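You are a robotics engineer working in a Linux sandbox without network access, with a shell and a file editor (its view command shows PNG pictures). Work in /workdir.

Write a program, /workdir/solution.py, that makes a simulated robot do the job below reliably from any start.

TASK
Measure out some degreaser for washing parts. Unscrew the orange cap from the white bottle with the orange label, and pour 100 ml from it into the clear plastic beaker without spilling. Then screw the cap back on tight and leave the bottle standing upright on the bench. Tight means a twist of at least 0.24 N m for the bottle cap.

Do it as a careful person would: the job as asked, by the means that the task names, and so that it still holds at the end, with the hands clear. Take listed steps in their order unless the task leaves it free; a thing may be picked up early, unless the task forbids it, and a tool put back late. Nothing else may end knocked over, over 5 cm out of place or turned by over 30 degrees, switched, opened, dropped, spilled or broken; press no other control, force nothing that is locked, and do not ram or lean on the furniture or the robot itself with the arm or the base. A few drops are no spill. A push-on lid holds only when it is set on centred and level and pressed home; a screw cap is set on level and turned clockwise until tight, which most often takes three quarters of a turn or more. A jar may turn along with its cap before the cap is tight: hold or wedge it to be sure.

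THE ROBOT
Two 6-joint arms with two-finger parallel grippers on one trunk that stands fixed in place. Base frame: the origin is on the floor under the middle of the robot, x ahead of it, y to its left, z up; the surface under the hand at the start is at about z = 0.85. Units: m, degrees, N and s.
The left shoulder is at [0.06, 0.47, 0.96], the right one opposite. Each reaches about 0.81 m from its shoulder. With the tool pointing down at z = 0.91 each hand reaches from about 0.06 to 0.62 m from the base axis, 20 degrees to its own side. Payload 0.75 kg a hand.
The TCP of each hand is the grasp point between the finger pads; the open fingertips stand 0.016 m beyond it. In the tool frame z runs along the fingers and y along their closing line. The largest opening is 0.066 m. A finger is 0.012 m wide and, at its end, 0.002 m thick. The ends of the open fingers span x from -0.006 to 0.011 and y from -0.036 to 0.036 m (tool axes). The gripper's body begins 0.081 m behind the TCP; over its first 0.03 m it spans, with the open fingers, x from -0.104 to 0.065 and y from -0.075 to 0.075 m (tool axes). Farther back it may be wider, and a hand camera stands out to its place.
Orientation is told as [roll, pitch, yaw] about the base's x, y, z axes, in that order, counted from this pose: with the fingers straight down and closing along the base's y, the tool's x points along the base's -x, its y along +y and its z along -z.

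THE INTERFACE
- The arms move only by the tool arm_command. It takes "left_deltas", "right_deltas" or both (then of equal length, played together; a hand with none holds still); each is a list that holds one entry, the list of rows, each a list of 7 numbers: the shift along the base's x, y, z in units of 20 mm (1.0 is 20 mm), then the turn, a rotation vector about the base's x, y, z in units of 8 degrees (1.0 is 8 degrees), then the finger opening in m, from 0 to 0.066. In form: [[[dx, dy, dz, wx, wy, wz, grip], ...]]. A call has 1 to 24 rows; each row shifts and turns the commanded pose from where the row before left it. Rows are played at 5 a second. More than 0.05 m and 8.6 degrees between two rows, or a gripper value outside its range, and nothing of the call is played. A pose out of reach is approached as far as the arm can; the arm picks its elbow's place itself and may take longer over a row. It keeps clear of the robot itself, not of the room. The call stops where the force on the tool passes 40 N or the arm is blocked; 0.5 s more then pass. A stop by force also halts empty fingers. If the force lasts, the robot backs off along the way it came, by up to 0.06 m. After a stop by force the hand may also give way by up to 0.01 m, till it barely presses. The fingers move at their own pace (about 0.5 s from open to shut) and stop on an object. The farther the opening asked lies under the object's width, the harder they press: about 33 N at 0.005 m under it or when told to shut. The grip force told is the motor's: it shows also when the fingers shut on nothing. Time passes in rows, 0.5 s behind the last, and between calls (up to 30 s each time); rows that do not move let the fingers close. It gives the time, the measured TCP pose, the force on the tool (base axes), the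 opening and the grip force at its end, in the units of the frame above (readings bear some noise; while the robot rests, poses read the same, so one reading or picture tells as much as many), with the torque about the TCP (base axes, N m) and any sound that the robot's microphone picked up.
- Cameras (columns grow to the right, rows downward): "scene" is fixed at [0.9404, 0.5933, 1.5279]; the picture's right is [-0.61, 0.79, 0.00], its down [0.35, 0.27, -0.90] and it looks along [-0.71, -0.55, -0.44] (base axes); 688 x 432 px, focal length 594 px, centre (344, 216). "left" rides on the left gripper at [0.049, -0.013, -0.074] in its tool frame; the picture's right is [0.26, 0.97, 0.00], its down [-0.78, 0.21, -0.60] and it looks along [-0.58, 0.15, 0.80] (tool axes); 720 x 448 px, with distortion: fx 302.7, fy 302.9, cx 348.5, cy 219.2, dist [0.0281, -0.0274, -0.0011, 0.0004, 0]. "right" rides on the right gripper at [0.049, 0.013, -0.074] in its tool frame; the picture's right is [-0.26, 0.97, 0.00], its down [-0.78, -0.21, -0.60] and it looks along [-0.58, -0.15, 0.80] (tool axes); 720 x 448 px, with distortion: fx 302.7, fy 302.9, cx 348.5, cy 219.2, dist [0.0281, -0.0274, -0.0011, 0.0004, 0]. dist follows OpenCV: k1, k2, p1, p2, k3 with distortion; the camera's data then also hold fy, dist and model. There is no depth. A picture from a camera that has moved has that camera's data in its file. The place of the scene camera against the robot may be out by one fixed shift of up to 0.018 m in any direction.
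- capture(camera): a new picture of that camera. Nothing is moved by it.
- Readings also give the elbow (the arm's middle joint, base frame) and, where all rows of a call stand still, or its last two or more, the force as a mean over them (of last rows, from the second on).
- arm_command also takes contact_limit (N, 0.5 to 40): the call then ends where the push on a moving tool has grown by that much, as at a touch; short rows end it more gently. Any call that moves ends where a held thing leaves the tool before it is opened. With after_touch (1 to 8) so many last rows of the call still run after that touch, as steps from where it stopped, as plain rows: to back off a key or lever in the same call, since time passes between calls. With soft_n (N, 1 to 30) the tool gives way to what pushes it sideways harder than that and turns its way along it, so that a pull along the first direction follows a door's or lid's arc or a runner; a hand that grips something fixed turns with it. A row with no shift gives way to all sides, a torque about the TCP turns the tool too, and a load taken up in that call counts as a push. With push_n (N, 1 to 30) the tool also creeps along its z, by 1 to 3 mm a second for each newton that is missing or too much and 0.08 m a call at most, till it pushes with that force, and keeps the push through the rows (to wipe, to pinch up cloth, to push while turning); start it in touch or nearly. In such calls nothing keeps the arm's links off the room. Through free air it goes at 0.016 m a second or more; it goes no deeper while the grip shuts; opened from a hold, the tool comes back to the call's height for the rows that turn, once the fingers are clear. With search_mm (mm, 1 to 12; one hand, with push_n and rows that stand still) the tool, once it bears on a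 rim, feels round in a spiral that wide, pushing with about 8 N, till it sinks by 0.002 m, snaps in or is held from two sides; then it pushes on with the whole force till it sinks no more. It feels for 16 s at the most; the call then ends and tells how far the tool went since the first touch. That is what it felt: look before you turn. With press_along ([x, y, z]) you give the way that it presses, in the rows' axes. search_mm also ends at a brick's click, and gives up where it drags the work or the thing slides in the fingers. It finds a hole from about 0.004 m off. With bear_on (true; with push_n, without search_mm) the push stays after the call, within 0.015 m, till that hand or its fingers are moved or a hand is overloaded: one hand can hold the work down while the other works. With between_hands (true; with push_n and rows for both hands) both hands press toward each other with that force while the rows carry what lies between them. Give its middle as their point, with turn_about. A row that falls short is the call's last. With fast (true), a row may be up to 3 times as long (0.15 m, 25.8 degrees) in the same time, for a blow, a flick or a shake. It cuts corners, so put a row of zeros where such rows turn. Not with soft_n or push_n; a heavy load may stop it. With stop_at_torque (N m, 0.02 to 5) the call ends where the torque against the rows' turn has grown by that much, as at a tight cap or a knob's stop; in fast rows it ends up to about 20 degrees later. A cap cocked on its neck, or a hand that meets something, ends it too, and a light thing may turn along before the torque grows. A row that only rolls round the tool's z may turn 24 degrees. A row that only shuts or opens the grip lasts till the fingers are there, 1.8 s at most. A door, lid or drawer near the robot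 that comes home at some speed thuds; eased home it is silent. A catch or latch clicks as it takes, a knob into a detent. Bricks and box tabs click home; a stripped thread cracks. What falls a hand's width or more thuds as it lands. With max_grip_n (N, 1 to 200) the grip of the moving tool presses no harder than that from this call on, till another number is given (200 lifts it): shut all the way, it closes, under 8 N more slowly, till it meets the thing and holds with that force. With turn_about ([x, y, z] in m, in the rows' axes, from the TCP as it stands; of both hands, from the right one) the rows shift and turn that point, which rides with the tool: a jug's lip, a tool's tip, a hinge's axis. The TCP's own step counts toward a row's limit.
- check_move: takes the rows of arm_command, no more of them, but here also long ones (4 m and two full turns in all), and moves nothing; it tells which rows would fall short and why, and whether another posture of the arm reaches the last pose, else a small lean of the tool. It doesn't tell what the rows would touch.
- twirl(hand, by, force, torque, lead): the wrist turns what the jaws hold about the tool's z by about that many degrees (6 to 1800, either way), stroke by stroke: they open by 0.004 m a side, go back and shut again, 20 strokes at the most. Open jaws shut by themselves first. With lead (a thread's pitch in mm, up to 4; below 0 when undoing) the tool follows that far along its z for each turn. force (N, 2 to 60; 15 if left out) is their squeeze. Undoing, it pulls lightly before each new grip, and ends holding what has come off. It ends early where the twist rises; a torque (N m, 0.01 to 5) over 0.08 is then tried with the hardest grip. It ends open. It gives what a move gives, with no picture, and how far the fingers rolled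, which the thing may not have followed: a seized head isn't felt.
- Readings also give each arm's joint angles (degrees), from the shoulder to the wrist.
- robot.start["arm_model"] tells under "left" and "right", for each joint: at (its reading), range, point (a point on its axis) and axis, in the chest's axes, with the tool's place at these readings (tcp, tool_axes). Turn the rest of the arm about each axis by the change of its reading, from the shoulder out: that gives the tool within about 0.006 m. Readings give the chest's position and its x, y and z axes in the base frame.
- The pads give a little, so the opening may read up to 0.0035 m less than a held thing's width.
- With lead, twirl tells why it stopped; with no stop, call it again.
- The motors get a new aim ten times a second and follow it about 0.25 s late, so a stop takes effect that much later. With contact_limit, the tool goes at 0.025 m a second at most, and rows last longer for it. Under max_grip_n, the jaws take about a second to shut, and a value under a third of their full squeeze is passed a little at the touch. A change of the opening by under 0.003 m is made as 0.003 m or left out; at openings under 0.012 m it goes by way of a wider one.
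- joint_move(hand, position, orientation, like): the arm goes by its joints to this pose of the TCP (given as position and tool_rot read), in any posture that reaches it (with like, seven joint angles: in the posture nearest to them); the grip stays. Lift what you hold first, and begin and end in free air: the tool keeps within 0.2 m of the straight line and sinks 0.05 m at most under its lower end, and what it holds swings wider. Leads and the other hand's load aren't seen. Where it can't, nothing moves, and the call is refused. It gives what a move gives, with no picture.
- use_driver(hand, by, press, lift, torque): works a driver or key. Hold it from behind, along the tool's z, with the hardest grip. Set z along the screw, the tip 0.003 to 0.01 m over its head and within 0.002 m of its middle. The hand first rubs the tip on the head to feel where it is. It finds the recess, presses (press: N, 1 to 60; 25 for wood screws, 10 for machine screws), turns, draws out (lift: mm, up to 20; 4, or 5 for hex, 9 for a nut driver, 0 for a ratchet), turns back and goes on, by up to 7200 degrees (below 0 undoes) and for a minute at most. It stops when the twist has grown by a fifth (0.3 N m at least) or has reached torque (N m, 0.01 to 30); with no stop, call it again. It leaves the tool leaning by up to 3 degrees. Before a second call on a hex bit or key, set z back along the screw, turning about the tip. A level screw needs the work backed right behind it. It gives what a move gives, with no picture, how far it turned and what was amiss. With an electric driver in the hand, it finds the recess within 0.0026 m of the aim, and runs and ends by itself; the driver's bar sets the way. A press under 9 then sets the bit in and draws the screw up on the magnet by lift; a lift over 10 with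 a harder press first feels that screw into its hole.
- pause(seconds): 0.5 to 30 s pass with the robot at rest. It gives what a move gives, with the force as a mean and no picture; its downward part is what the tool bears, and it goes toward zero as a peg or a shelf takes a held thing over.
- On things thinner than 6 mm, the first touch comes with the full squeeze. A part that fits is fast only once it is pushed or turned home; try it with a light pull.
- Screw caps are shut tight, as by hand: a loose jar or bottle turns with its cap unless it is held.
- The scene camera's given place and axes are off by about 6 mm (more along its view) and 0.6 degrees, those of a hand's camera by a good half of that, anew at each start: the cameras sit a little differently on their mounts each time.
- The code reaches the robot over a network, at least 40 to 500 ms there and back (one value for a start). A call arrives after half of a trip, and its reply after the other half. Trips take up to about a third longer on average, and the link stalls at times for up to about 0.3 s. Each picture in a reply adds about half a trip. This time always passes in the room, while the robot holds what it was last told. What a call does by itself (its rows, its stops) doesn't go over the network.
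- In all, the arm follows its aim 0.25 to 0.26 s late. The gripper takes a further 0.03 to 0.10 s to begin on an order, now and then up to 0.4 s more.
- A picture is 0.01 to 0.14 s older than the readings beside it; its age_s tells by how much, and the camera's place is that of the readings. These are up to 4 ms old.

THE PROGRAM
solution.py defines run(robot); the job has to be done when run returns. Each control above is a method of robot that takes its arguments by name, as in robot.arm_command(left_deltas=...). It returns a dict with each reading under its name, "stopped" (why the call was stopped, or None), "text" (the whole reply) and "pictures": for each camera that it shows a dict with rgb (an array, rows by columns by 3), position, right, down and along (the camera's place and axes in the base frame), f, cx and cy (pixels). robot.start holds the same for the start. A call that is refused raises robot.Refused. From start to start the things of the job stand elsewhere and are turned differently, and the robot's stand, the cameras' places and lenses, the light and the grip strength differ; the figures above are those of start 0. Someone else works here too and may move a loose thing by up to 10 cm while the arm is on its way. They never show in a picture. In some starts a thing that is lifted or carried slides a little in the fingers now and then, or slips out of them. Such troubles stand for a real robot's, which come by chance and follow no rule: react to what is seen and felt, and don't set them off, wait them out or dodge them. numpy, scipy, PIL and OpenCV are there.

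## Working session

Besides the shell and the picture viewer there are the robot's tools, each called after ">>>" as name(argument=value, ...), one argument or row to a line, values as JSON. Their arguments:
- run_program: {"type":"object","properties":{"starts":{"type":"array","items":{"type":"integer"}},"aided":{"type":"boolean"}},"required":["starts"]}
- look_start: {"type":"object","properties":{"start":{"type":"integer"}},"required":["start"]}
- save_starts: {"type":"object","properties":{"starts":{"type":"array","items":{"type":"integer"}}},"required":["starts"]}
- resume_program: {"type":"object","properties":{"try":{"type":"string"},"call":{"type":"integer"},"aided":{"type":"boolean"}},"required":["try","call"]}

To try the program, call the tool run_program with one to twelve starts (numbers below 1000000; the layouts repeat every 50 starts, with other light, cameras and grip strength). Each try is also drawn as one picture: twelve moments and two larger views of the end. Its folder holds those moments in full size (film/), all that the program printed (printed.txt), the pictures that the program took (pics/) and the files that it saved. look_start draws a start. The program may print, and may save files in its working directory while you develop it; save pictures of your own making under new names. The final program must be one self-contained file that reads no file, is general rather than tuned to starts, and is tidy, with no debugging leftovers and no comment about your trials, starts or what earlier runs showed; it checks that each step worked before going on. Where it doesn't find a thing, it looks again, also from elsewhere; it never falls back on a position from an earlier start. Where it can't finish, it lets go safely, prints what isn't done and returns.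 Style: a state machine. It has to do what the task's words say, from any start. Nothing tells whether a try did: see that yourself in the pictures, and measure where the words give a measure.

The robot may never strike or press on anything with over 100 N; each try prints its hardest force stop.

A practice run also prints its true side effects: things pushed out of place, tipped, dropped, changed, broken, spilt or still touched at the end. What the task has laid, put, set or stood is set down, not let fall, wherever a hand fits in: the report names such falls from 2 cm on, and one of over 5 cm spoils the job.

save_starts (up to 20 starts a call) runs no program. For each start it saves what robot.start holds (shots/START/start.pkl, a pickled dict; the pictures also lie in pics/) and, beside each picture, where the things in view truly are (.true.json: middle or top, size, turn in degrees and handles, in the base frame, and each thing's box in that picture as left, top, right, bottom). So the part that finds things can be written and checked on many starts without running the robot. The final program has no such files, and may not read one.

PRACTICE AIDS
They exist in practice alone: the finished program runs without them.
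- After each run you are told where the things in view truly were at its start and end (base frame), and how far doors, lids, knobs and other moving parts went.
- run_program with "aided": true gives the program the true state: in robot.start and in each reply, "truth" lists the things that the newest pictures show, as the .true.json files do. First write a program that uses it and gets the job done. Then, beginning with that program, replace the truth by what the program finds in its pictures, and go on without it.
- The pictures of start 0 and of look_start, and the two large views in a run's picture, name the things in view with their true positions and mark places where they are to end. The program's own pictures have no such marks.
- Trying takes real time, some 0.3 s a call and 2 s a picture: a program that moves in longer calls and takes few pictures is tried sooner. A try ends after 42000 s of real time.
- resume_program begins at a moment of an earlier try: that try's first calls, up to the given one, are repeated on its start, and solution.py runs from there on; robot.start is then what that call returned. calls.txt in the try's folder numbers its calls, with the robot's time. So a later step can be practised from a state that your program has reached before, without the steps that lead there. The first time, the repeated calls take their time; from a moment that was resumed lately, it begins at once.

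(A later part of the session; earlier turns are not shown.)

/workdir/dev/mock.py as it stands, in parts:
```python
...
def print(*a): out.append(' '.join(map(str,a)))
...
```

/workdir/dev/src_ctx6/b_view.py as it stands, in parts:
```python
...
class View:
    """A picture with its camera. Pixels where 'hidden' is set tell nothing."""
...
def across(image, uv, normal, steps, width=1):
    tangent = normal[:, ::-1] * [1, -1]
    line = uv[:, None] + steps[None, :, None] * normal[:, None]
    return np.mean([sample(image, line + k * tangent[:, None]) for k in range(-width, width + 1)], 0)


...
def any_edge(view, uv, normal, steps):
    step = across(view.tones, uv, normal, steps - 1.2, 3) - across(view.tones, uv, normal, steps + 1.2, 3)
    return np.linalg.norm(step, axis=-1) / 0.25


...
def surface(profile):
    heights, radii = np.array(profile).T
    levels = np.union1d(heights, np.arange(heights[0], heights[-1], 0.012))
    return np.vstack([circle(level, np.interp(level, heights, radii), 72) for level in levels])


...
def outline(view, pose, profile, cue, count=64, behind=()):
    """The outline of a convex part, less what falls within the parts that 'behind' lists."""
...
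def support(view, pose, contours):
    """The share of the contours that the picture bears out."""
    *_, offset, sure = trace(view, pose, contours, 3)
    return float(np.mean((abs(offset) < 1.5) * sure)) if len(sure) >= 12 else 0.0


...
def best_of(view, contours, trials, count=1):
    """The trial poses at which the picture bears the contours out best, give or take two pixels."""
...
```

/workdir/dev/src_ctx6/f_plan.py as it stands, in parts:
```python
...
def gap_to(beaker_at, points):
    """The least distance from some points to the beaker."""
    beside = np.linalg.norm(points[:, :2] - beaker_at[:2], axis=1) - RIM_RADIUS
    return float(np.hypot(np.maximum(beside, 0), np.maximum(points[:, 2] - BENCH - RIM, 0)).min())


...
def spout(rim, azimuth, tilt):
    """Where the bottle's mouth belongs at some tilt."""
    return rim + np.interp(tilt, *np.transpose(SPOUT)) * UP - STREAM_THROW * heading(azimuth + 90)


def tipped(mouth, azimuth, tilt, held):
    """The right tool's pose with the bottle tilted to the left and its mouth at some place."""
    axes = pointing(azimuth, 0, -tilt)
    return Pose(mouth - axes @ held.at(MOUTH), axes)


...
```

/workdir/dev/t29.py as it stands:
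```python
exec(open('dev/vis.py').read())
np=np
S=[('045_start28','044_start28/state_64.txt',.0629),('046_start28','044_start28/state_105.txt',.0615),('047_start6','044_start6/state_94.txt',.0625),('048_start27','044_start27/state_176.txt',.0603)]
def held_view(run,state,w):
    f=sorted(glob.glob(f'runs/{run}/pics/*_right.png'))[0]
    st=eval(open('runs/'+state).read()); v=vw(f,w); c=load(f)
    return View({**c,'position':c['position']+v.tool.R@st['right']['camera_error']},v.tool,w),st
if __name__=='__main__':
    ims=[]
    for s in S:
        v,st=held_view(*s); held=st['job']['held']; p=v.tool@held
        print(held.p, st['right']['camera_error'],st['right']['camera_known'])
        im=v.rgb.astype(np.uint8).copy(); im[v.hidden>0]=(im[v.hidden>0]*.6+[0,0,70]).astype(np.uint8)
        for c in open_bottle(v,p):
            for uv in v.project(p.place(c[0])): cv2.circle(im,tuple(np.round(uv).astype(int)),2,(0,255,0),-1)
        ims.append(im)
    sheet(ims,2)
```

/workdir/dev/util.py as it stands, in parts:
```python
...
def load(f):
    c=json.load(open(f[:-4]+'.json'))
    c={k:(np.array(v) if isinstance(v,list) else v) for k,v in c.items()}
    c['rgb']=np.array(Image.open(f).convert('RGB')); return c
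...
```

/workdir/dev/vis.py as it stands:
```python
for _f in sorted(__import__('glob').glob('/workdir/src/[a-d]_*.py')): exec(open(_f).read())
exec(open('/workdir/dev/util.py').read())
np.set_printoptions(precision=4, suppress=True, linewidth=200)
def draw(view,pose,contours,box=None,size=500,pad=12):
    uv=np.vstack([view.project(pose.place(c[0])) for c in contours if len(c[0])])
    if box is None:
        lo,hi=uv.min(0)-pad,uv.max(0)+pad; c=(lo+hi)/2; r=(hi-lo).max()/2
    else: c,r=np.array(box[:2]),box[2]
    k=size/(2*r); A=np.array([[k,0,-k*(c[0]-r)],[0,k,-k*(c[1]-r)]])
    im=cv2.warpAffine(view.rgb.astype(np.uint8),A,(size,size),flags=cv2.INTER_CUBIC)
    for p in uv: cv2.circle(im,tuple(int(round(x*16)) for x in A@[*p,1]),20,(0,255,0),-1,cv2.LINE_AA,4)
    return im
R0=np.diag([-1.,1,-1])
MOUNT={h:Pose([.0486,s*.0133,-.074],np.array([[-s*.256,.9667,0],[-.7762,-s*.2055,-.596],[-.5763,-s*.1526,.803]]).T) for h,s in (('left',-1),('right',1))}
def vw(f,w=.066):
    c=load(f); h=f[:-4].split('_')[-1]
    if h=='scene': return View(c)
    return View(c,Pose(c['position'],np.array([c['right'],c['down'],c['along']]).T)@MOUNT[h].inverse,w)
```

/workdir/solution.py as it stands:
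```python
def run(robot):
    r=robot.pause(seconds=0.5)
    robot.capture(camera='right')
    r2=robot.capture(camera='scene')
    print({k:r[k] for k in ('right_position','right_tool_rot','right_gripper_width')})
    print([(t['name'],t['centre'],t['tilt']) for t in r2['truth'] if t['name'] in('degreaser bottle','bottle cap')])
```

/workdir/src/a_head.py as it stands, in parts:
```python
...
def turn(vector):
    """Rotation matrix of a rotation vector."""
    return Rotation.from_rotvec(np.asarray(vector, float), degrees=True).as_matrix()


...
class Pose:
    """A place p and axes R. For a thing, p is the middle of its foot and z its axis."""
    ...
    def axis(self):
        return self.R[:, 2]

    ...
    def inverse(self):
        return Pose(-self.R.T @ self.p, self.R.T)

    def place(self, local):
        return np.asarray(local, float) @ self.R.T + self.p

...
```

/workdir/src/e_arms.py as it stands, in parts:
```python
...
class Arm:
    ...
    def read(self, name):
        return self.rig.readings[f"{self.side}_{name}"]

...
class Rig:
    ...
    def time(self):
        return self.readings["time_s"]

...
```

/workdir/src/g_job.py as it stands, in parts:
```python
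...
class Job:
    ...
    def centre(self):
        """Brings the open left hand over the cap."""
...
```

View /workdir/dev/v.png

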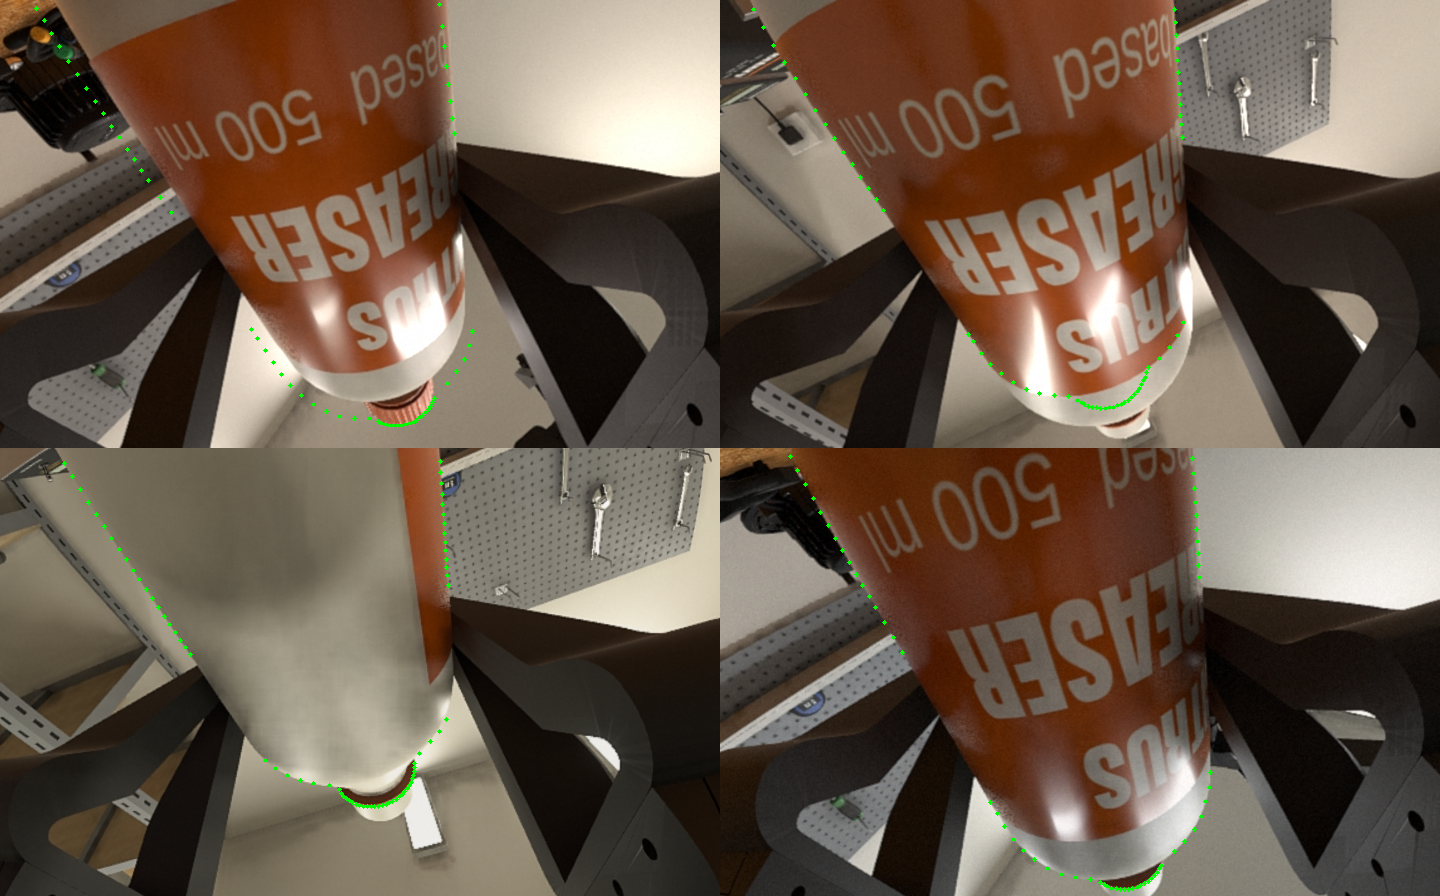

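```bash
cd /workdir && cat > dev/t31.py <<'E'
for _f in sorted(__import__('glob').glob('/workdir/src/[a-f]_*.py')): exec(open(_f).read())
np.set_printoptions(precision=4, suppress=True, linewidth=200)
def gr(height,depth=0.0,lean=0.0):
    axes=turn([0,lean-90,0]); return Pose([0,0,depth]-height*axes[:,2],axes)
def dense(side,w):
    sections=np.array(((0.016, 0.006, 0.003), (-0.030, 0.016, 0.024), (-0.062, 0.024, 0.045)))[::-1]
    return np.array([(x,side*(w/2+y),z) for z in np.arange(-.062,.0161,.004) for x in np.array([-1,0,1])*np.interp(z,sections[:,0],sections[:,1]) for y in (0,np.interp(z,sections[:,0],sections[:,2]))])
rim=np.array([.4,-.2,BENCH+RIM])
for h,d,l in((.088,0,0),(.092,-.009,-8),(.1,-.012,-10),(.1,0,0),(.11,0,0),(.118,0,0),(.118,-.01,-10),(.13,0,0)):
    held=gr(h,d,l); out=[]
    for t in(40,58,62,66,70,75,82,90,100):
        tool=tipped(spout(rim,10,t),10,t,held)
        out.append((gap_to(rim,tool.place(np.vstack([dense(1,.063),dense(-1,.063)]))),gap_to(rim,tool.place(HAND_SHAPE)),gap_to(rim,(tool@held).place(surface(BODY)))))
    print(h,d,l); print(np.round(np.array(out).T*1000))
E
python dev/t31.py; cat > dev/t32.py <<'E'
exec(open('dev/vis.py').read())
fs=sorted(glob.glob('runs/044_start6/pics/*_left.png')); print([f[-12:-9] for f in fs])
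E
python dev/t32.py
```

```text
0.088 0 0
[[42. 32. 27. 31. 36. 42. 50. 58. 63.]
 [41. 33. 27. 30. 35. 33. 28. 28. 29.]
 [56. 54. 43. 29. 17. 15. 12. 13. 15.]]
0.092 -0.009 -8
[[35. 21. 12. 17. 22. 29. 39. 48. 53.]
 [33. 20. 13. 15. 20. 15.  8.  6.  7.]
 [57. 54. 43. 29. 17. 15. 12. 13. 15.]]
0.1 -0.012 -10
[[41. 19.  7.  8. 13. 20. 29. 39. 44.]
 [35. 23.  6.  6. 11. 13.  4.  1.  1.]
 [58. 55. 43. 29. 17. 15. 12. 13. 15.]]
0.1 0 0
[[47. 33. 23. 21. 25. 31. 39. 46. 52.]
 [46. 33. 24. 20. 25. 31. 29. 28. 28.]
 [56. 54. 43. 29. 17. 15. 12. 13. 15.]]
0.11 0 0
[[53. 32. 22. 14. 16. 22. 29. 37. 42.]
 [52. 35. 24. 13. 17. 22. 29. 28. 28.]
 [56. 54. 43. 29. 17. 15. 12. 13. 15.]]
0.118 0 0
[[58. 33. 23. 11.  9. 15. 22. 29. 34.]
 [55. 35. 25. 10. 10. 15. 21. 28. 28.]
 [56. 54. 43. 29. 17. 15. 12. 13. 15.]]
0.118 -0.01 -10
[[55. 22. 11.  0.  0.  6. 14. 23. 28.]
 [48. 23. 12.  3.  0.  4.  8.  6.  6.]
 [58. 55. 43. 29. 17. 15. 12. 13. 15.]]
0.13 0 0
[[66. 32. 22. 10.  0.  4. 10. 17. 22.]
 [62. 34. 24. 13.  2.  5. 10. 16. 22.]
 [56. 54. 43. 29. 17. 15. 12. 13. 15.]]
['000', '061', '066', '070', '080', '089', '098', '120', '127', '131', '136', '137', '139', '141', '144', '146', '148', '188', '196', '199', '204', '205', '207', '209', '211', '213', '215', '218', '220', '223', '254', '257', '264', '274', '298']
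```

```bash
cd /workdir && cat > dev/t30.py <<'E'
import time
__name__='x'
exec(open('dev/t29.py').read())
def grip_at(height,depth=0.0,lean=0.0):
    axes=turn([0,lean-90,0]); return Pose([0,0,depth]-height*axes[:,2],axes)
import copy
def shrunk(view,k):
    small=View({'rgb':cv2.resize(view.rgb,None,fx=1/k,fy=1/k,interpolation=cv2.INTER_AREA),'position':view.eye,'right':view.axes[0],'down':view.axes[1],'along':view.axes[2],
      'f':view.focal[0]/k,'fy':view.focal[1]/k,'cx':(view.centre[0]+.5)/k,'cy':(view.centre[1]+.5)/k,'dist':view.dist})
    small.hidden=cv2.resize(view.hidden,None,fx=1/k,fy=1/k,interpolation=cv2.INTER_AREA); return small
TR=[grip_at(h,d,l) for h in np.arange(.076,.135,.002) for d in np.arange(-.018,.009,.002) for l in np.arange(-16,9,2.)]
def in_grip(view,co,k):
    sm=shrunk(view,k) if k>1 else view
    out=[]
    for p in best_of(sm,co(sm,view.tool@grip_at(.1,0,-4)),[view.tool@t for t in TR],5):
        q=fit(view,p,lambda p:co(view,p),0.1,(8,5,3,2),0.004,0.004,3,p)
        out.append(([support(view,q,[c]) for c in co(view,q)],q,p))
    return out
def par(h):
    t=-h.p@h.axis; return f'h={t*1000:.1f} at={np.round(h.at(t)*1000,1)} lean={np.degrees(h.axis[2]):.1f} side={np.degrees(h.axis[1]):.1f}'
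if 1:
  ims=[]
  for k in (1,2,3):
    for n,s in enumerate(S):
      co=closed_bottle if n==0 else open_bottle
      v,st=held_view(*s); t=time.time(); out=in_grip(v,co,k); print(k,s[0],time.time()-t)
      for sup,p,p0 in out[:3]: print('  ',np.round(sup,2),par(v.tool.inverse@p),'   from',par(v.tool.inverse@p0))
E
python dev/t30.py
```

```text
1 045_start28 1.3327579498291016
   [0.94 0.72] h=86.8 at=[-0.1  0.7  1.8] lean=-2.2 side=0.1    from h=86.1 at=[-0.1  0.   2. ] lean=-2.0 side=-0.0
   [0.94 0.68] h=86.8 at=[-0.1  0.7  1.9] lean=-2.2 side=0.1    from h=84.1 at=[-0.1  0.   2. ] lean=-2.0 side=-0.0
   [0.94 0.64] h=85.7 at=[-0.1  0.5  2.3] lean=-2.2 side=0.2    from h=80.2 at=[-0.2  0.   4. ] lean=-2.0 side=-0.0
1 046_start28 1.2039732933044434
   [0.   0.87] h=89.3 at=[ 0.3  1.  -4.5] lean=-4.0 side=0.0    from h=87.8 at=[ 0.2  0.  -4. ] lean=-4.0 side=-0.0
   [0.41 0.59] h=108.7 at=[ 0.1 -0.2 -3.2] lean=-1.9 side=-1.8    from h=106.0 at=[ 0.  0. -2.] lean=-2.0 side=-0.0
   [0.44 0.57] h=103.8 at=[ 0.1 -1.3 -2.2] lean=-0.8 side=-3.1    from h=98.0 at=[-0. -0.  0.] lean=0.0 side=-0.0
1 047_start6 1.3239755630493164
   [1.   0.81] h=117.8 at=[-0.1 -0.2  1.7] lean=-0.7 side=-0.3    from h=118.0 at=[-0.  0.  2.] lean=0.0 side=-0.0
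   [1.   0.81] h=117.7 at=[-0.1 -0.2  1.7] lean=-0.7 side=-0.3    from h=116.0 at=[-0.  0.  2.] lean=0.0 side=-0.0
   [1.   0.74] h=117.4 at=[-0.1 -0.2  1.8] lean=-0.6 side=-0.3    from h=109.9 at=[0.1 0.  4. ] lean=2.0 side=-0.0
1 048_start27 1.2724053859710693
   [0.95 0.87] h=91.3 at=[ 1.1 -0.9 -8.6] lean=-7.6 side=0.3    from h=94.6 at=[ 1.4  0.  -9.8] lean=-8.0 side=-0.0
   [0.95 0.82] h=91.5 at=[ 1.2 -0.9 -8.7] lean=-7.7 side=0.3    from h=96.6 at=[ 1.4  0.  -9.8] lean=-8.0 side=-0.0
   [0.86 0.54] h=82.4 at=[ 0.5  0.2 -3.2] lean=-8.7 side=-1.2    from h=87.3 at=[ 0.7  0.  -3.9] lean=-9.9 side=0.0
2 045_start28 1.3713955879211426
   [0.94 0.73] h=87.0 at=[-0.1  0.8  1.8] lean=-2.2 side=0.1    from h=90.2 at=[-0.2  0.   2. ] lean=-4.0 side=-0.0
   [0.48 0.38] h=94.4 at=[-1.1  0.8  7.7] lean=-7.9 side=0.3    from h=93.1 at=[-1.1  0.   7.8] lean=-8.0 side=-0.0
   [0.48 0.41] h=98.2 at=[-0.8  0.8  5.5] lean=-7.8 side=0.4    from h=95.1 at=[-1.1  0.   7.8] lean=-8.0 side=-0.0
2 046_start28 1.3398897647857666
   [0.54 0.48] h=103.1 at=[ 0.  -0.9 -2.3] lean=-0.5 side=-3.1    from h=100.0 at=[-0.  0. -2.] lean=0.0 side=-0.0
   [0.45 0.56] h=102.8 at=[ 0.1 -2.1 -1. ] lean=-1.6 side=-2.0    from h=100.0 at=[-0. -0. -0.] lean=-2.0 side=-0.0
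   [0.41 0.61] h=109.2 at=[ 0.1 -0.1 -3.3] lean=-2.0 side=-1.7    from h=104.0 at=[ 0.  0. -2.] lean=-2.0 side=-0.0
2 047_start6 1.0115458965301514
   [1.   0.39] h=104.4 at=[ 0.2 -0.8  4.4] lean=3.6 side=-1.2    from h=99.6 at=[0.4 0.  6. ] lean=4.0 side=-0.0
   [0.9  0.58] h=112.9 at=[ 0.  -0.5  2.8] lean=1.0 side=-0.7    from h=101.6 at=[0.4 0.  6. ] lean=4.0 side=-0.0
   [0.89 0.45] h=111.2 at=[ 0.  -0.5  3.1] lean=1.6 side=-0.8    from h=103.8 at=[0.2 0.  4. ] lean=4.0 side=-0.0
2 048_start27 1.0207593441009521
   [0.95 0.86] h=91.3 at=[ 1.1 -1.  -8.6] lean=-7.7 side=0.3    from h=94.6 at=[ 1.4  0.  -7.8] lean=-9.9 side=0.0
   [0.94 0.75] h=91.8 at=[ 1.2 -0.9 -8.7] lean=-7.7 side=0.3    from h=98.3 at=[ 1.7  0.  -9.7] lean=-9.9 side=0.0
   [0.91 0.75] h=91.1 at=[ 1.1 -0.9 -8.6] lean=-7.5 side=0.2    from h=90.9 at=[ 1.1  0.  -7.8] lean=-8.0 side=-0.0
3 045_start28 1.0223369598388672
   [0.45 0.41] h=98.3 at=[-0.8  0.8  5.5] lean=-7.8 side=0.4    from h=94.9 at=[-0.8  0.   5.9] lean=-8.0 side=-0.0
   [0.91 0.71] h=87.5 at=[-0.1  0.9  1.9] lean=-2.4 side=0.0    from h=96.2 at=[-0.2  0.   2. ] lean=-6.0 side=-0.0
   [0.94 0.79] h=87.8 at=[-0.1  0.8  1.7] lean=-2.3 side=0.1    from h=98.2 at=[-0.2  0.   2. ] lean=-6.0 side=-0.0
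3 046_start28 1.481687068939209
   [0.45 0.56] h=102.8 at=[ 0.1 -2.1 -1. ] lean=-1.6 side=-2.0    from h=100.0 at=[-0. -0. -0.] lean=-2.0 side=-0.0
   [0.03 0.61] h=97.9 at=[ 0.1 -0.7 -2.7] lean=-1.3 side=-2.4    from h=102.0 at=[ 0.  0. -2.] lean=-2.0 side=-0.0
   [0.04 0.64] h=99.5 at=[ 0.1 -0.1 -3.3] lean=-2.1 side=-1.7    from h=98.0 at=[-0.  0. -2.] lean=0.0 side=-0.0
3 047_start6 1.8063945770263672
   [1.   0.39] h=104.4 at=[ 0.2 -0.8  4.4] lean=3.6 side=-1.2    from h=99.6 at=[0.4 0.  6. ] lean=4.0 side=-0.0
   [1.  0.4] h=103.6 at=[ 0.3 -0.8  4.7] lean=3.6 side=-1.3    from h=97.6 at=[0.4 0.  6. ] lean=4.0 side=-0.0
   [1.   0.39] h=104.2 at=[ 0.3 -0.7  4.3] lean=3.7 side=-1.2    from h=101.8 at=[0.2 0.  4. ] lean=4.0 side=-0.0
3 048_start27 1.0808727741241455
   [0.34 0.61] h=109.5 at=[ 0.4 -2.3 -5.9] lean=-2.8 side=-2.1    from h=101.9 at=[ 0.1  0.  -4. ] lean=-2.0 side=-0.0
   [0.   0.41] h=99.8 at=[-0.  -1.6 -4.2] lean=0.7 side=-1.0    from h=98.0 at=[-0.  0. -4.] lean=0.0 side=-0.0
   [0.57 0.47] h=102.9 at=[ 0.1 -1.6 -4.2] lean=-0.6 side=-1.4    from h=100.0 at=[-0.  0. -4.] lean=0.0 side=-0.0
```

```bash
cd /workdir && cat > dev/t30.py <<'E'
import time
__name__='x'
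exec(open('dev/t29.py').read())
def grip_at(height,depth=0.0,lean=0.0):
    axes=turn([0,lean-90,0]); return Pose([0,0,depth]-height*axes[:,2],axes)
def white_inside(view, uv, normal, steps):
    return any_edge(view, uv, normal, steps) * (across(view.orange, uv, normal, steps - 4) < 0.06)
def held_body(view, pose):
    points, normal, cue = outline(view, pose, BODY, any_edge, 200)
    top = points[:, 2] > 0.124
    return [(points[~top], normal[~top], cue), (points[top], normal[top], white_inside)]
def in_grip(view):
    co=held_body
    trials=[view.tool@grip_at(h,d,l) for h in np.arange(.076,.135,.002) for d in np.arange(-.018,.009,.002) for l in np.arange(-16,9,2.)]
    out=[]
    for p in best_of(view,co(view,view.tool@grip_at(.1)),trials,6):
        q=fit(view,p,lambda p:co(view,p),0.1,(8,5,3,2),0.003,0.004,2,p)
        out.append(([support(view,q,[c]) for c in co(view,q)],q,p))
    return out
def par(h):
    t=-h.p@h.axis; return f'h={t*1000:.1f} at={np.round(h.at(t)*1000,1)} lean={np.degrees(h.axis[2]):.1f} side={np.degrees(h.axis[1]):.1f}'
ims=[]
for n,s in enumerate(S):
      v,st=held_view(*s); t=time.time(); out=in_grip(v); print(s[0],time.time()-t,[len(c[0]) for c in held_body(v,out[0][1])])
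      for sup,p,p0 in out: print('  ',np.round(sup,2),par(v.tool.inverse@p),'   from',par(v.tool.inverse@p0))
E
python dev/t30.py
```

```text
045_start28 2.3753345012664795 [51, 25]
   [0.75 0.96] h=85.3 at=[-0.1  0.7  2. ] lean=-1.7 side=-0.1    from h=86.1 at=[-0.1  0.   2. ] lean=-2.0 side=-0.0
   [0.44 0.89] h=83.7 at=[-0.6  0.4  5.6] lean=-6.2 side=0.2    from h=82.6 at=[-0.6  0.   5.9] lean=-6.0 side=-0.0
   [0.79 0.96] h=85.4 at=[-0.1  0.7  2. ] lean=-1.7 side=-0.1    from h=88.2 at=[-0.2  0.   2. ] lean=-4.0 side=-0.0
   [0.42 0.93] h=84.3 at=[-0.8  0.6  6. ] lean=-7.1 side=0.1    from h=84.8 at=[-0.8  0.   5.9] lean=-8.0 side=-0.0
   [0.36 0.79] h=84.8 at=[-1.1  0.7  6.9] lean=-8.6 side=-0.2    from h=83.4 at=[-1.4  0.   7.8] lean=-9.9 side=-0.0
   [0.39 0.76] h=84.4 at=[-1.   0.7  6.9] lean=-8.3 side=-0.2    from h=81.1 at=[-1.1  0.   7.8] lean=-8.0 side=-0.0
046_start28 2.0206735134124756 [43, 25]
   [0.81 0.91] h=88.3 at=[ 0.2  0.9 -4.3] lean=-3.7 side=-0.2    from h=87.8 at=[ 0.2  0.  -4. ] lean=-4.0 side=-0.0
   [0.34 0.87] h=86.9 at=[ 0.2  0.5 -2.4] lean=-6.3 side=0.3    from h=85.8 at=[ 0.2  0.  -2. ] lean=-6.0 side=-0.0
   [0.82 0.9 ] h=88.3 at=[ 0.2  0.9 -4.3] lean=-3.7 side=-0.2    from h=85.8 at=[ 0.2  0.  -4. ] lean=-4.0 side=-0.0
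   [0.73 0.95] h=88.0 at=[ 0.3  0.3 -3.7] lean=-4.8 side=0.8    from h=89.6 at=[ 0.4  0.  -4. ] lean=-6.0 side=-0.0
   [0.29 0.81] h=84.5 at=[ 0.   0.1 -0.4] lean=-7.9 side=0.3    from h=80.0 at=[-0. -0. -0.] lean=-6.0 side=-0.0
   [0.28 0.77] h=84.1 at=[-0.2  0.4  1. ] lean=-9.8 side=-0.1    from h=82.4 at=[-0.4 -0.   1.9] lean=-9.9 side=-0.0
047_start6 2.123548984527588 [46, 23]
   [0.47 0.25] h=103.4 at=[0.5 0.3 5.3] lean=5.9 side=0.6    from h=103.4 at=[0.6 0.  5.9] lean=6.0 side=-0.0
   [0.48 0.19] h=102.2 at=[0.6 0.1 5.7] lean=6.3 side=0.4    from h=101.2 at=[0.8 0.  5.9] lean=8.0 side=-0.0
   [0.51 0.19] h=103.1 at=[0.5 0.2 5.3] lean=6.3 side=0.7    from h=103.2 at=[0.8 0.  5.9] lean=8.0 side=-0.0
   [0.55 0.29] h=101.9 at=[0.5 0.3 5.2] lean=5.7 side=0.7    from h=101.4 at=[0.6 0.  5.9] lean=6.0 side=-0.0
   [0.47 0.19] h=102.0 at=[0.6 0.3 5.8] lean=6.3 side=0.5    from h=98.9 at=[1.1 0.  7.9] lean=8.0 side=-0.0
   [0.42 0.32] h=99.0 at=[0.7 0.6 6.3] lean=6.4 side=1.0    from h=99.2 at=[0.8 0.  7.9] lean=6.0 side=-0.0
048_start27 1.375331163406372 [37, 29]
   [0.83 0.88] h=90.0 at=[ 1.  -0.9 -8.4] lean=-7.1 side=0.2    from h=94.6 at=[ 1.4  0.  -9.8] lean=-8.0 side=-0.0
   [0.89 0.88] h=89.9 at=[ 1.  -1.  -8.4] lean=-7.1 side=0.1    from h=93.0 at=[ 1.   0.  -9.9] lean=-6.0 side=-0.0
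   [0.42 0.81] h=89.1 at=[ 1.1 -0.  -5.4] lean=-12.0 side=-1.3    from h=90.8 at=[ 1.2  0.  -5.7] lean=-11.9 side=0.0
   [0.88 0.87] h=90.1 at=[ 1.  -1.  -8.4] lean=-7.2 side=0.2    from h=96.6 at=[ 1.4  0.  -9.8] lean=-8.0 side=-0.0
   [0.84 0.82] h=89.1 at=[ 1.  -1.1 -8.2] lean=-6.8 side=0.0    from h=85.5 at=[ 0.5  0.  -8. ] lean=-4.0 side=-0.0
   [0.36 0.8 ] h=89.1 at=[ 1.1  0.  -5.3] lean=-12.3 side=-1.4    from h=90.6 at=[ 1.4  0.  -5.7] lean=-13.9 side=0.0
```

```bash
cd /workdir && python - <<'E'
s=open('dev/t30.py').read()
s=s.replace("(points[top], normal[top], white_inside)]","(points[top], normal[top], white_inside), outline(view, pose, RING, orange_edge, 64, [BODY])]")
a=s.index("    trials=[view.tool"); b=s.index("        q=fit(")
s=s[:a]+"""    out=[]
    for h in np.arange(.078,.135,.006):
        trials=[view.tool@grip_at(h+e,d,l) for e in(-.002,0,.002) for d in np.arange(-.018,.009,.002) for l in np.arange(-16,9,2.)]
        p=best_of(view,co(view,view.tool@grip_at(h+.005)),trials)[0]
"""+s[b:]
open('dev/t30.py','w').write(s)
E
python dev/t30.py
```

```text
045_start28 2.300349235534668 [47, 28, 29]
   [0.32 0.72 0.34] h=86.1 at=[-1.3  0.4  7.2] lean=-10.3 side=0.8    from h=81.4 at=[-1.4  0.   7.8] lean=-9.9 side=-0.0
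   [0.39 0.52 0.43] h=87.4 at=[-1.3  0.6  6.8] lean=-11.0 side=0.9    from h=85.1 at=[-1.   0.   5.8] lean=-9.9 side=-0.0
   [0.41 0.44 0.29] h=90.4 at=[-0.9  0.7  4.6] lean=-10.5 side=1.4    from h=88.7 at=[-0.7  0.   3.9] lean=-9.9 side=-0.0
   [0.49 0.33 0.2 ] h=98.5 at=[ 0.3  1.3 -1.5] lean=-8.3 side=2.1    from h=97.7 at=[ 0.3 -0.  -1.9] lean=-9.9 side=-0.0
   [0.47 0.33 0.31] h=101.0 at=[ 0.5  1.4 -2.5] lean=-9.7 side=2.5    from h=101.3 at=[ 0.7 -0.  -3.9] lean=-9.9 side=-0.0
   [0.76 0.15 0.28] h=114.3 at=[-0.1  0.1  1.9] lean=-2.0 side=-1.1    from h=110.2 at=[-0.2  0.   4. ] lean=-2.0 side=-0.0
   [0.81 0.12 0.28] h=115.7 at=[-0.1  0.2  1.6] lean=-2.5 side=-0.9    from h=116.2 at=[-0.2  0.   2. ] lean=-4.0 side=-0.0
   [0.84 0.2  0.29] h=118.6 at=[-0.1  0.5  0.8] lean=-3.6 side=-0.3    from h=122.0 at=[-0. -0. -0.] lean=-6.0 side=-0.0
   [0.71 0.1  0.27] h=121.3 at=[-0.   0.9  0.3] lean=-5.1 side=0.9    from h=125.7 at=[ 0.3 -0.  -2. ] lean=-8.0 side=-0.0
   [0.52 0.1  0.31] h=129.9 at=[ 0.5  0.7 -3.1] lean=-9.8 side=1.3    from h=131.2 at=[ 0.8 -0.  -3.8] lean=-11.9 side=-0.0
046_start28 2.109933853149414 [41, 25, 13]
   [0.63 0.92 0.93] h=87.1 at=[ 0.2  0.3 -3.6] lean=-4.1 side=0.3    from h=78.0 at=[ 0.  0. -2.] lean=-2.0 side=-0.0
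   [0.66 0.88 0.89] h=86.7 at=[ 0.2  0.2 -3.5] lean=-4.1 side=0.4    from h=81.9 at=[ 0.1  0.  -2. ] lean=-4.0 side=-0.0
   [0.84 0.97 0.92] h=89.0 at=[ 0.3  1.  -4.5] lean=-4.0 side=0.0    from h=87.8 at=[ 0.2  0.  -4. ] lean=-4.0 side=-0.0
   [0.75 0.04 0.39] h=106.1 at=[ 0.  -0.6 -2.7] lean=-1.2 side=-2.4    from h=98.0 at=[-0. -0.  0.] lean=0.0 side=-0.0
   [0.34 0.28 0.3 ] h=102.8 at=[-0.2  0.4  2.2] lean=-3.4 side=0.4    from h=102.2 at=[-0.2 -0.   2. ] lean=-4.0 side=-0.0
   [0.8  0.19 0.33] h=111.2 at=[ 0.1  0.3 -3.6] lean=-2.6 side=-1.1    from h=108.0 at=[ 0.  0. -2.] lean=-2.0 side=-0.0
   [0.8  0.16 0.31] h=114.2 at=[ 0.2  0.8 -4.2] lean=-3.4 side=-0.4    from h=113.8 at=[ 0.2  0.  -4. ] lean=-4.0 side=-0.0
   [0.87 0.17 0.27] h=119.8 at=[ 0.5  1.2 -5.5] lean=-5.6 side=0.5    from h=121.2 at=[ 0.8  0.  -5.9] lean=-8.0 side=-0.0
   [0.78 0.12 0.3 ] h=122.1 at=[ 0.8  1.7 -5.5] lean=-7.4 side=2.8    from h=126.6 at=[ 1.3  0.  -7.8] lean=-9.9 side=-0.0
   [0.53 0.11 0.35] h=125.7 at=[ 1.1  0.5 -7.9] lean=-8.2 side=-0.4    from h=130.0 at=[ 2.   0.  -9.6] lean=-11.9 side=-0.0
047_start6 2.2060277462005615 [46, 22, 0]
   [0.43 0.21 0.  ] h=81.0 at=[0.6 0.4 5.6] lean=6.0 side=0.7    from h=79.4 at=[0.6 0.  5.9] lean=6.0 side=-0.0
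   [0.38 0.24 0.  ] h=86.6 at=[0.9 0.3 7. ] lean=7.6 side=0.4    from h=84.9 at=[1.1 0.  7.9] lean=8.0 side=-0.0
   [0.46 0.27 0.33] h=99.5 at=[0.7 0.4 5.9] lean=6.8 side=0.8    from h=91.2 at=[0.8 0.  5.9] lean=8.0 side=-0.0
   [0.54 0.29 0.95] h=104.3 at=[ 0.3 -0.7  4.5] lean=3.6 side=-1.1    from h=97.4 at=[0.6 0.  5.9] lean=6.0 side=-0.0
   [0.61 0.23 0.91] h=106.2 at=[ 0.2 -0.7  4.2] lean=3.0 side=-1.2    from h=101.6 at=[0.4 0.  6. ] lean=4.0 side=-0.0
   [0.87 0.45 1.  ] h=117.0 at=[-0.1 -0.2  1.9] lean=-0.5 side=-0.3    from h=109.9 at=[0.1 0.  4. ] lean=2.0 side=-0.0
   [0.88 0.44 1.  ] h=117.2 at=[-0.1 -0.2  1.9] lean=-0.6 side=-0.3    from h=116.0 at=[-0.  0.  2.] lean=0.0 side=-0.0
   [0.84 0.48 1.  ] h=117.4 at=[-0.1 -0.2  1.8] lean=-0.6 side=-0.3    from h=118.1 at=[-0.1  0.   2. ] lean=-2.0 side=-0.0
   [0.56 0.09 1.  ] h=121.3 at=[-0.3  0.  -3.6] lean=3.8 side=0.0    from h=124.2 at=[-0.2 -0.  -4. ] lean=2.0 side=-0.0
   [0.52 0.28 0.7 ] h=130.3 at=[-0.1  0.9 -6.1] lean=0.8 side=1.4    from h=130.1 at=[-0.1 -0.  -6. ] lean=0.0 side=-0.0
048_start27 1.9735968112945557 [45, 27, 19]
   [0.57 0.55 0.94] h=80.0 at=[ 0.4  0.2 -2.7] lean=-8.3 side=-1.2    from h=77.7 at=[ 0.3  0.  -2. ] lean=-8.0 side=-0.0
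   [0.56 0.53 0.9 ] h=82.3 at=[ 0.5  0.1 -3.7] lean=-8.3 side=-1.0    from h=83.5 at=[ 0.5  0.  -3.9] lean=-8.0 side=-0.0
   [0.93 0.88 0.98] h=90.2 at=[ 1.1 -1.  -8.5] lean=-7.4 side=0.2    from h=87.2 at=[ 0.8  0.  -5.9] lean=-8.0 side=-0.0
   [0.8  0.87 0.98] h=90.4 at=[ 1.1 -0.9 -8.5] lean=-7.4 side=0.2    from h=94.6 at=[ 1.4  0.  -9.8] lean=-8.0 side=-0.0
   [0.79 0.87 0.98] h=90.6 at=[ 1.1 -1.  -8.6] lean=-7.4 side=0.2    from h=100.3 at=[ 1.7  0.  -9.7] lean=-9.9 side=0.0
   [0.37 0.18 0.36] h=103.9 at=[ 2.   0.3 -7.1] lean=-15.4 side=-0.8    from h=105.8 at=[ 2.1  0.  -7.4] lean=-15.8 side=0.0
   [0.42 0.15 0.35] h=108.5 at=[ 2.6  0.3 -8.3] lean=-17.1 side=-0.2    from h=109.3 at=[ 2.6  0.  -9.2] lean=-15.8 side=0.0
   [0.46 0.19 0.3 ] h=118.8 at=[ 0.2  0.1 -0.6] lean=-15.8 side=-0.5    from h=118.0 at=[-0.  0. -0.] lean=-15.8 side=0.0
   [0.48 0.21 0.29] h=122.0 at=[ 1.2 -0.2 -5.5] lean=-12.6 side=-1.8    from h=122.6 at=[ 1.4  0.  -5.7] lean=-13.9 side=0.0
   [0.7  0.11 0.25] h=125.8 at=[ 1.6 -0.2 -9.5] lean=-9.5 side=1.7    from h=127.9 at=[  2.    0.  -11.6] lean=-9.9 side=0.0
```

```bash
cd /workdir && cp -r src dev/src_ctx7 && cat dev/ed.py dev/mk.sh && cat dev/mock.py | head -150
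```

```text
def sub(f,pairs):
    s=open(f).read()
    for a,b in pairs:
        assert s.count(a)==1,(f,a,s.count(a))
        s=s.replace(a,b)
    open(f,'w').write(s)
def between(f,a,b,new):
    s=open(f).read(); i=s.index(a); j=s.index(b,i); open(f,'w').write(s[:i]+new+s[j:])
#!/bin/bash
cat /workdir/src/*.py "$@" > /workdir/solution.py
"""crude kinematic mock: python dev/mock.py  (tests state logic only)"""
import glob,sys,random
SRC=open(sys.argv[1]).read() if len(sys.argv)>1 else ''.join(open(f).read() for f in sorted(glob.glob('/workdir/src/*.py')))
exec(SRC)
exec(open('/workdir/dev/util.py').read())
class Robot:
    class Refused(Exception): pass
    def __init__(s,b,k,faults,fill=85.,seed=0):
        s.rng=random.Random(seed); s.f=faults; s.t=0; s.n=0
        s.aim={'left':Pose([.3,.47,1.16],DOWN),'right':Pose([.28,-.215,1.15],DOWN)}; s.pose=dict(s.aim); s.w={'left':.066,'right':.066}; s.open=dict(s.w)
        s.b=Pose([*b[:2],BENCH]); s.k=Pose([*k[:2],BENCH]); s.inR=s.inL=None; s.on=True; s.thread=270.; s.cap=s.b; s.V=0; s.onset=fill; s.tw=0; s.q6=0; s.up=True
        s.start=s.read(); s.edge=min(b[0],k[0])-.09
    def read(s,stopped=None):
        r={'time_s':s.t,'stopped':stopped,'text':''}
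        for h,p in s.pose.items():
            q=joints_for(h,p); q=np.zeros(7) if q is None else q
            if h=='right' and s.up: q[5]=100
            r.update({h+'_position':p.p.tolist(),h+'_tool_rot':told(p.R),h+'_gripper_width':s.w[h],h+'_grip_force':0 if s.open[h] else 33,h+'_joint angles':q.tolist(),h+'_ft_torque':(-s.tw*p.axis).tolist(),h+'_ft_force':[0,0,0]})
        return r
    def tick(s,dt):
        s.t+=dt; over=angle(s.b.axis,UP)-s.onset-s.V/17
        if over>0 and not s.on: s.V+=min(dt*.5*(17*over)**1.5/56,17*over)
    def step(s,h,aim):
        old=s.pose[h]; s.aim[h]=aim; p=aim.shifted(-.015*UP if (s.inR if h=='right' else 0) else 0)
        if h=='right' and s.inR:
            p=p.shifted(max(BENCH-(p@s.inR).p[2],0)*UP) if angle((p@s.inR).axis,UP)<20 else p; s.b=p@s.inR
        if h=='left' and s.inL:
            d=turn_of(p.R@old.R.T)@p.axis; c=p@s.inL
            if not s.on and norm((c.at(.18)-s.b.at(.18))[:2])<.006 and c.p[2]<s.b.p[2]+.004: s.on,s.thread=True,0
            if s.on and not s.inR: p=p.shifted(max(BENCH-c.p[2],0)*UP); s.b=p@s.inL
            elif s.on:
                s.thread=max(s.thread+d,0); s.tw=.05+min(max(s.thread-262,0)*.02,.55)*(d>=0); s.thread=min(s.thread,290)
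                if s.thread<30 and c.p[2]>s.b.p[2]+.01: s.on=False
                else: p=p.shifted((s.b.p[2]-c.p[2])*UP) if s.thread>=30 or c.p[2]<s.b.p[2] else p
            else: p=p.shifted(max(BENCH-c.at(.175)[2],0)*UP)
            s.cap=p@s.inL
        if s.on and not(s.inL): s.cap=s.b
        s.pose[h]=p
    def fault(s,name): return s.rng.random()<s.f.get(name,0)
    def arm_command(s,left_deltas=None,right_deltas=None,stop_at_torque=None):
        h,rows=('left',left_deltas[0]) if left_deltas else('right',right_deltas[0]); assert 1<=len(rows)<=24; tw=s.tw
        if s.fault('stop'): s.aim[h]=s.pose[h]; return s.read('force')
        for r in rows:
            r=np.array(r); spin=r[3:6]*8; pure=norm(np.cross(spin,s.aim[h].axis))<.5
            assert norm(r[:3])*.02<=.0501 and norm(spin)<=(24 if pure else 8.6),r
            s.step(h,s.aim[h].turned(turn(spin)).shifted(r[:3]*.02)); s.tick(.2)
            if r[6]!=s.open[h]:
                s.open[h]=s.w[h]=r[6]; p=s.pose[h]
                if h=='right':
                    s.inR=None
                    if not r[6] and norm(p.p-s.b.at(.09))<.025: s.inR=p.inverse@s.b; s.w[h]=.063
                else:
                    s.inL=None; s.tw=0
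                    if not r[6] and norm(p.p-s.cap.at(.188))<.012: s.inL=p.inverse@s.cap; s.w[h]=.032
            if stop_at_torque and s.tw>tw+stop_at_torque: s.aim[h]=s.pose[h]; return s.read('torque')
        if s.inR and s.b.p[2]>BENCH+.005 and angle(s.b.axis,UP)<10:
            if s.fault('slide'): s.inR=s.inR.shifted(-.012*s.inR.axis)
            if s.b.p[2]<BENCH+.04 and s.fault('drop'): s.inR=None; s.w['right']=0; s.b=Pose([*s.b.p[:2],BENCH]); s.cap=s.b if s.on else s.cap
        if s.inL and not s.on and s.fault('capdrop'): s.inL=None; s.w['left']=0; s.cap=Pose([.4,.3,BENCH-.175])
        if s.fault('move') and not s.V: s.k=s.k.shifted(.06*heading(s.rng.uniform(-170,-10)))
        s.tick(.7); return s.read()
    def pause(s,seconds): s.tick(seconds+.2); return s.read()
    def joint_move(s,hand,position,orientation,like):
        if s.fault('refuse'): raise s.Refused('no way')
        s.step(hand,Pose(position,Rotation.from_euler('xyz',orientation,degrees=True).as_matrix()@DOWN)); s.tick(3); s.up=s.up and hand!='right'; return s.read()
    def capture(s,camera):
        s.tick(.8); r=s.read(); p=s.pose.get(camera); eye=[.94,.59,1.53] if p is None else p.place(CAMERA)
        A=np.eye(3) if p is None else (p.R@np.array([[.256,.9667,0],[-.7762,.2055,-.596],[-.5763,.1526,.803]]).T).T
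        r['pictures']={camera:dict(rgb=np.zeros((448,720,3),np.uint8),position=np.array(eye),right=A[0],down=A[1],along=A[2],f=302.,cx=348,cy=219)}; return r
def blind(): return W.fault('blind')
def find_bottle(v): return W.b if W.on and not blind() else None
def find_beaker(v,near=None): return None if blind() else W.k
def track_beaker(v,g): return None if blind() else W.k
def refind(v,g,model,pivot,slide=0,lean=0):
    if model is loose_cap: return W.cap,[.8]
    n=2 if getattr(model,"func",model) is closed_bottle or from_below(v,W.b) else 3
    return (W.k if model is beaker else W.b),[0 if blind() else .9]*n
def camera_error(v,t): return np.zeros(3),.9
def edge_gap(v,foot): return None if blind() else foot.p[0]-W.edge
def wall_tint(v,p): return 0.
def volume_of(t):
    v=W.V+W.rng.gauss(0,5 if angle(W.b.axis,UP)-W.onset-W.V/17>0 else 1); return v if W.V>25 and not blind() else 0.
out=[]
def print(*a): out.append(' '.join(map(str,a)))
import builtins
for name,f in (('none',{}),('slide',{'slide':.08}),('drop',{'drop':.05}),('capdrop',{'capdrop':.02}),('move',{'move':.01}),('blind',{'blind':.02}),('stop',{'stop':.01}),('refuse',{'refuse':.3}),('fetch',{})):
    res=[]
    for seed in range(int(sys.argv[2]) if len(sys.argv)>2 else 4):
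        t=truth(seed+3); b=np.array(t['degreaser bottle']['centre']); b=b if name!='fetch' else np.array([.6,.14,0])
        W=Robot(b,t['wash beaker']['centre'],f,76+3*(seed%5),seed); out.clear(); run(W)
        res.append(f"V={W.V:.0f} th={W.thread*W.on:.0f} t={W.t:.0f} n={len(out)-1}"+('' if out[-1].startswith('Done') else ' FAIL '+' | '.join(x[:60] for x in out[-3:])))
    builtins.print(name,*res,sep='; ')
```

```bash
cd /workdir && cat > dev/t33.py <<'E'
exec(open('dev/vis.py').read())
import re
rows=[]
for f in glob.glob('runs/0[34]*/tint_*.npy'):
    tint=np.load(f).astype(float)
    if tint.shape[0]!=len(LEVELS): continue
    t=tint[:,np.isfinite(tint).all(0)]
    if t.shape[1]<30: continue
    p=np.median(t,1); fall=-gaussian_filter1d(p,4,order=1,mode='nearest')*(LEVELS>POOL_FLOOR+.003); k=fall.argmax()
    if fall.max()<.0055: continue
    step=np.median(p[:k])-np.median(p[k:]); V=(LEVELS[k]-POOL_FLOOR)*ML_PER_METRE
    rows.append((V,fall.max(),step,np.median(p[16:max(k,17)]),f))
print(len(rows))
for lo in range(10,210,15):
    r=[x for x in rows if lo<=x[0]<lo+15]
    if r: 
        print(lo,len(r),'edge',np.round(np.percentile([x[1] for x in r],[0,5,50]),4),'step',np.round(np.percentile([x[2] for x in r],[0,5,50]),3),'below',np.round(np.percentile([x[3] for x in r],[0,5,50]),3), [(x[4][5:],round(x[2],3)) for x in sorted(r,key=lambda x:x[2])[:2]])
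E
python dev/t33.py; sed -n 1,12p runs/044_start28/calls.txt | cut -c1-200; sed -n 245,250p runs/044_start28/calls.txt | cut -c1-200
```

```text
609
10 8 edge [0.0056 0.0056 0.0058] step [0.063 0.067 0.091] below [0.062 0.069 0.092] [('043_start21/tint_149.npy', np.float64(0.063)), ('043_start21/tint_151.npy', np.float64(0.074))]
25 59 edge [0.0055 0.0064 0.0088] step [0.046 0.062 0.099] below [0.065 0.085 0.129] [('042_start7/tint_152.npy', np.float64(0.046)), ('042_start15/tint_142.npy', np.float64(0.048))]
40 106 edge [0.0073 0.0097 0.0125] step [0.059 0.085 0.128] below [0.1   0.135 0.171] [('042_start7/tint_154.npy', np.float64(0.059)), ('043_start18/tint_146.npy', np.float64(0.078))]
55 155 edge [0.0076 0.0098 0.014 ] step [0.07  0.101 0.14 ] below [0.133 0.157 0.202] [('042_start7/tint_156.npy', np.float64(0.07)), ('043_start21/tint_181.npy', np.float64(0.092))]
70 142 edge [0.009  0.0104 0.0147] step [0.074 0.101 0.157] below [0.117 0.166 0.218] [('043_start21/tint_187.npy', np.float64(0.074)), ('043_start21/tint_189.npy', np.float64(0.082))]
85 121 edge [0.0083 0.013  0.0188] step [0.119 0.146 0.247] below [0.163 0.196 0.303] [('042_start15/tint_164.npy', np.float64(0.119)), ('044_start14/tint_182.npy', np.float64(0.125))]
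100 15 edge [0.0156 0.0161 0.0187] step [0.206 0.21  0.26 ] below [0.248 0.257 0.307] [('043_start21/tint_206.npy', np.float64(0.206)), ('044_start14/tint_205.npy', np.float64(0.212))]
190 3 edge [0.0058 0.006  0.0082] step [0.006 0.011 0.062] below [0.018 0.019 0.021] [('043_start19/tint_158.npy', np.float64(0.006)), ('044_start6/tint_190.npy', np.float64(0.062))]
1 2.3 s joint_move
2 2.4 s capture
3 6.9 s joint_move
4 9.1 s arm_command
5 10.7 s arm_command
6 11.8 s pause
7 11.9 s capture
8 12.9 s capture
9 15.8 s arm_command
10 16.6 s arm_command
11 17.7 s pause
12 17.8 s capture
245 336.7 s arm_command
246 337.8 s pause
247 337.9 s capture
248 340.8 s arm_command
249 342.4 s joint_move
250 342.5 s capture
```

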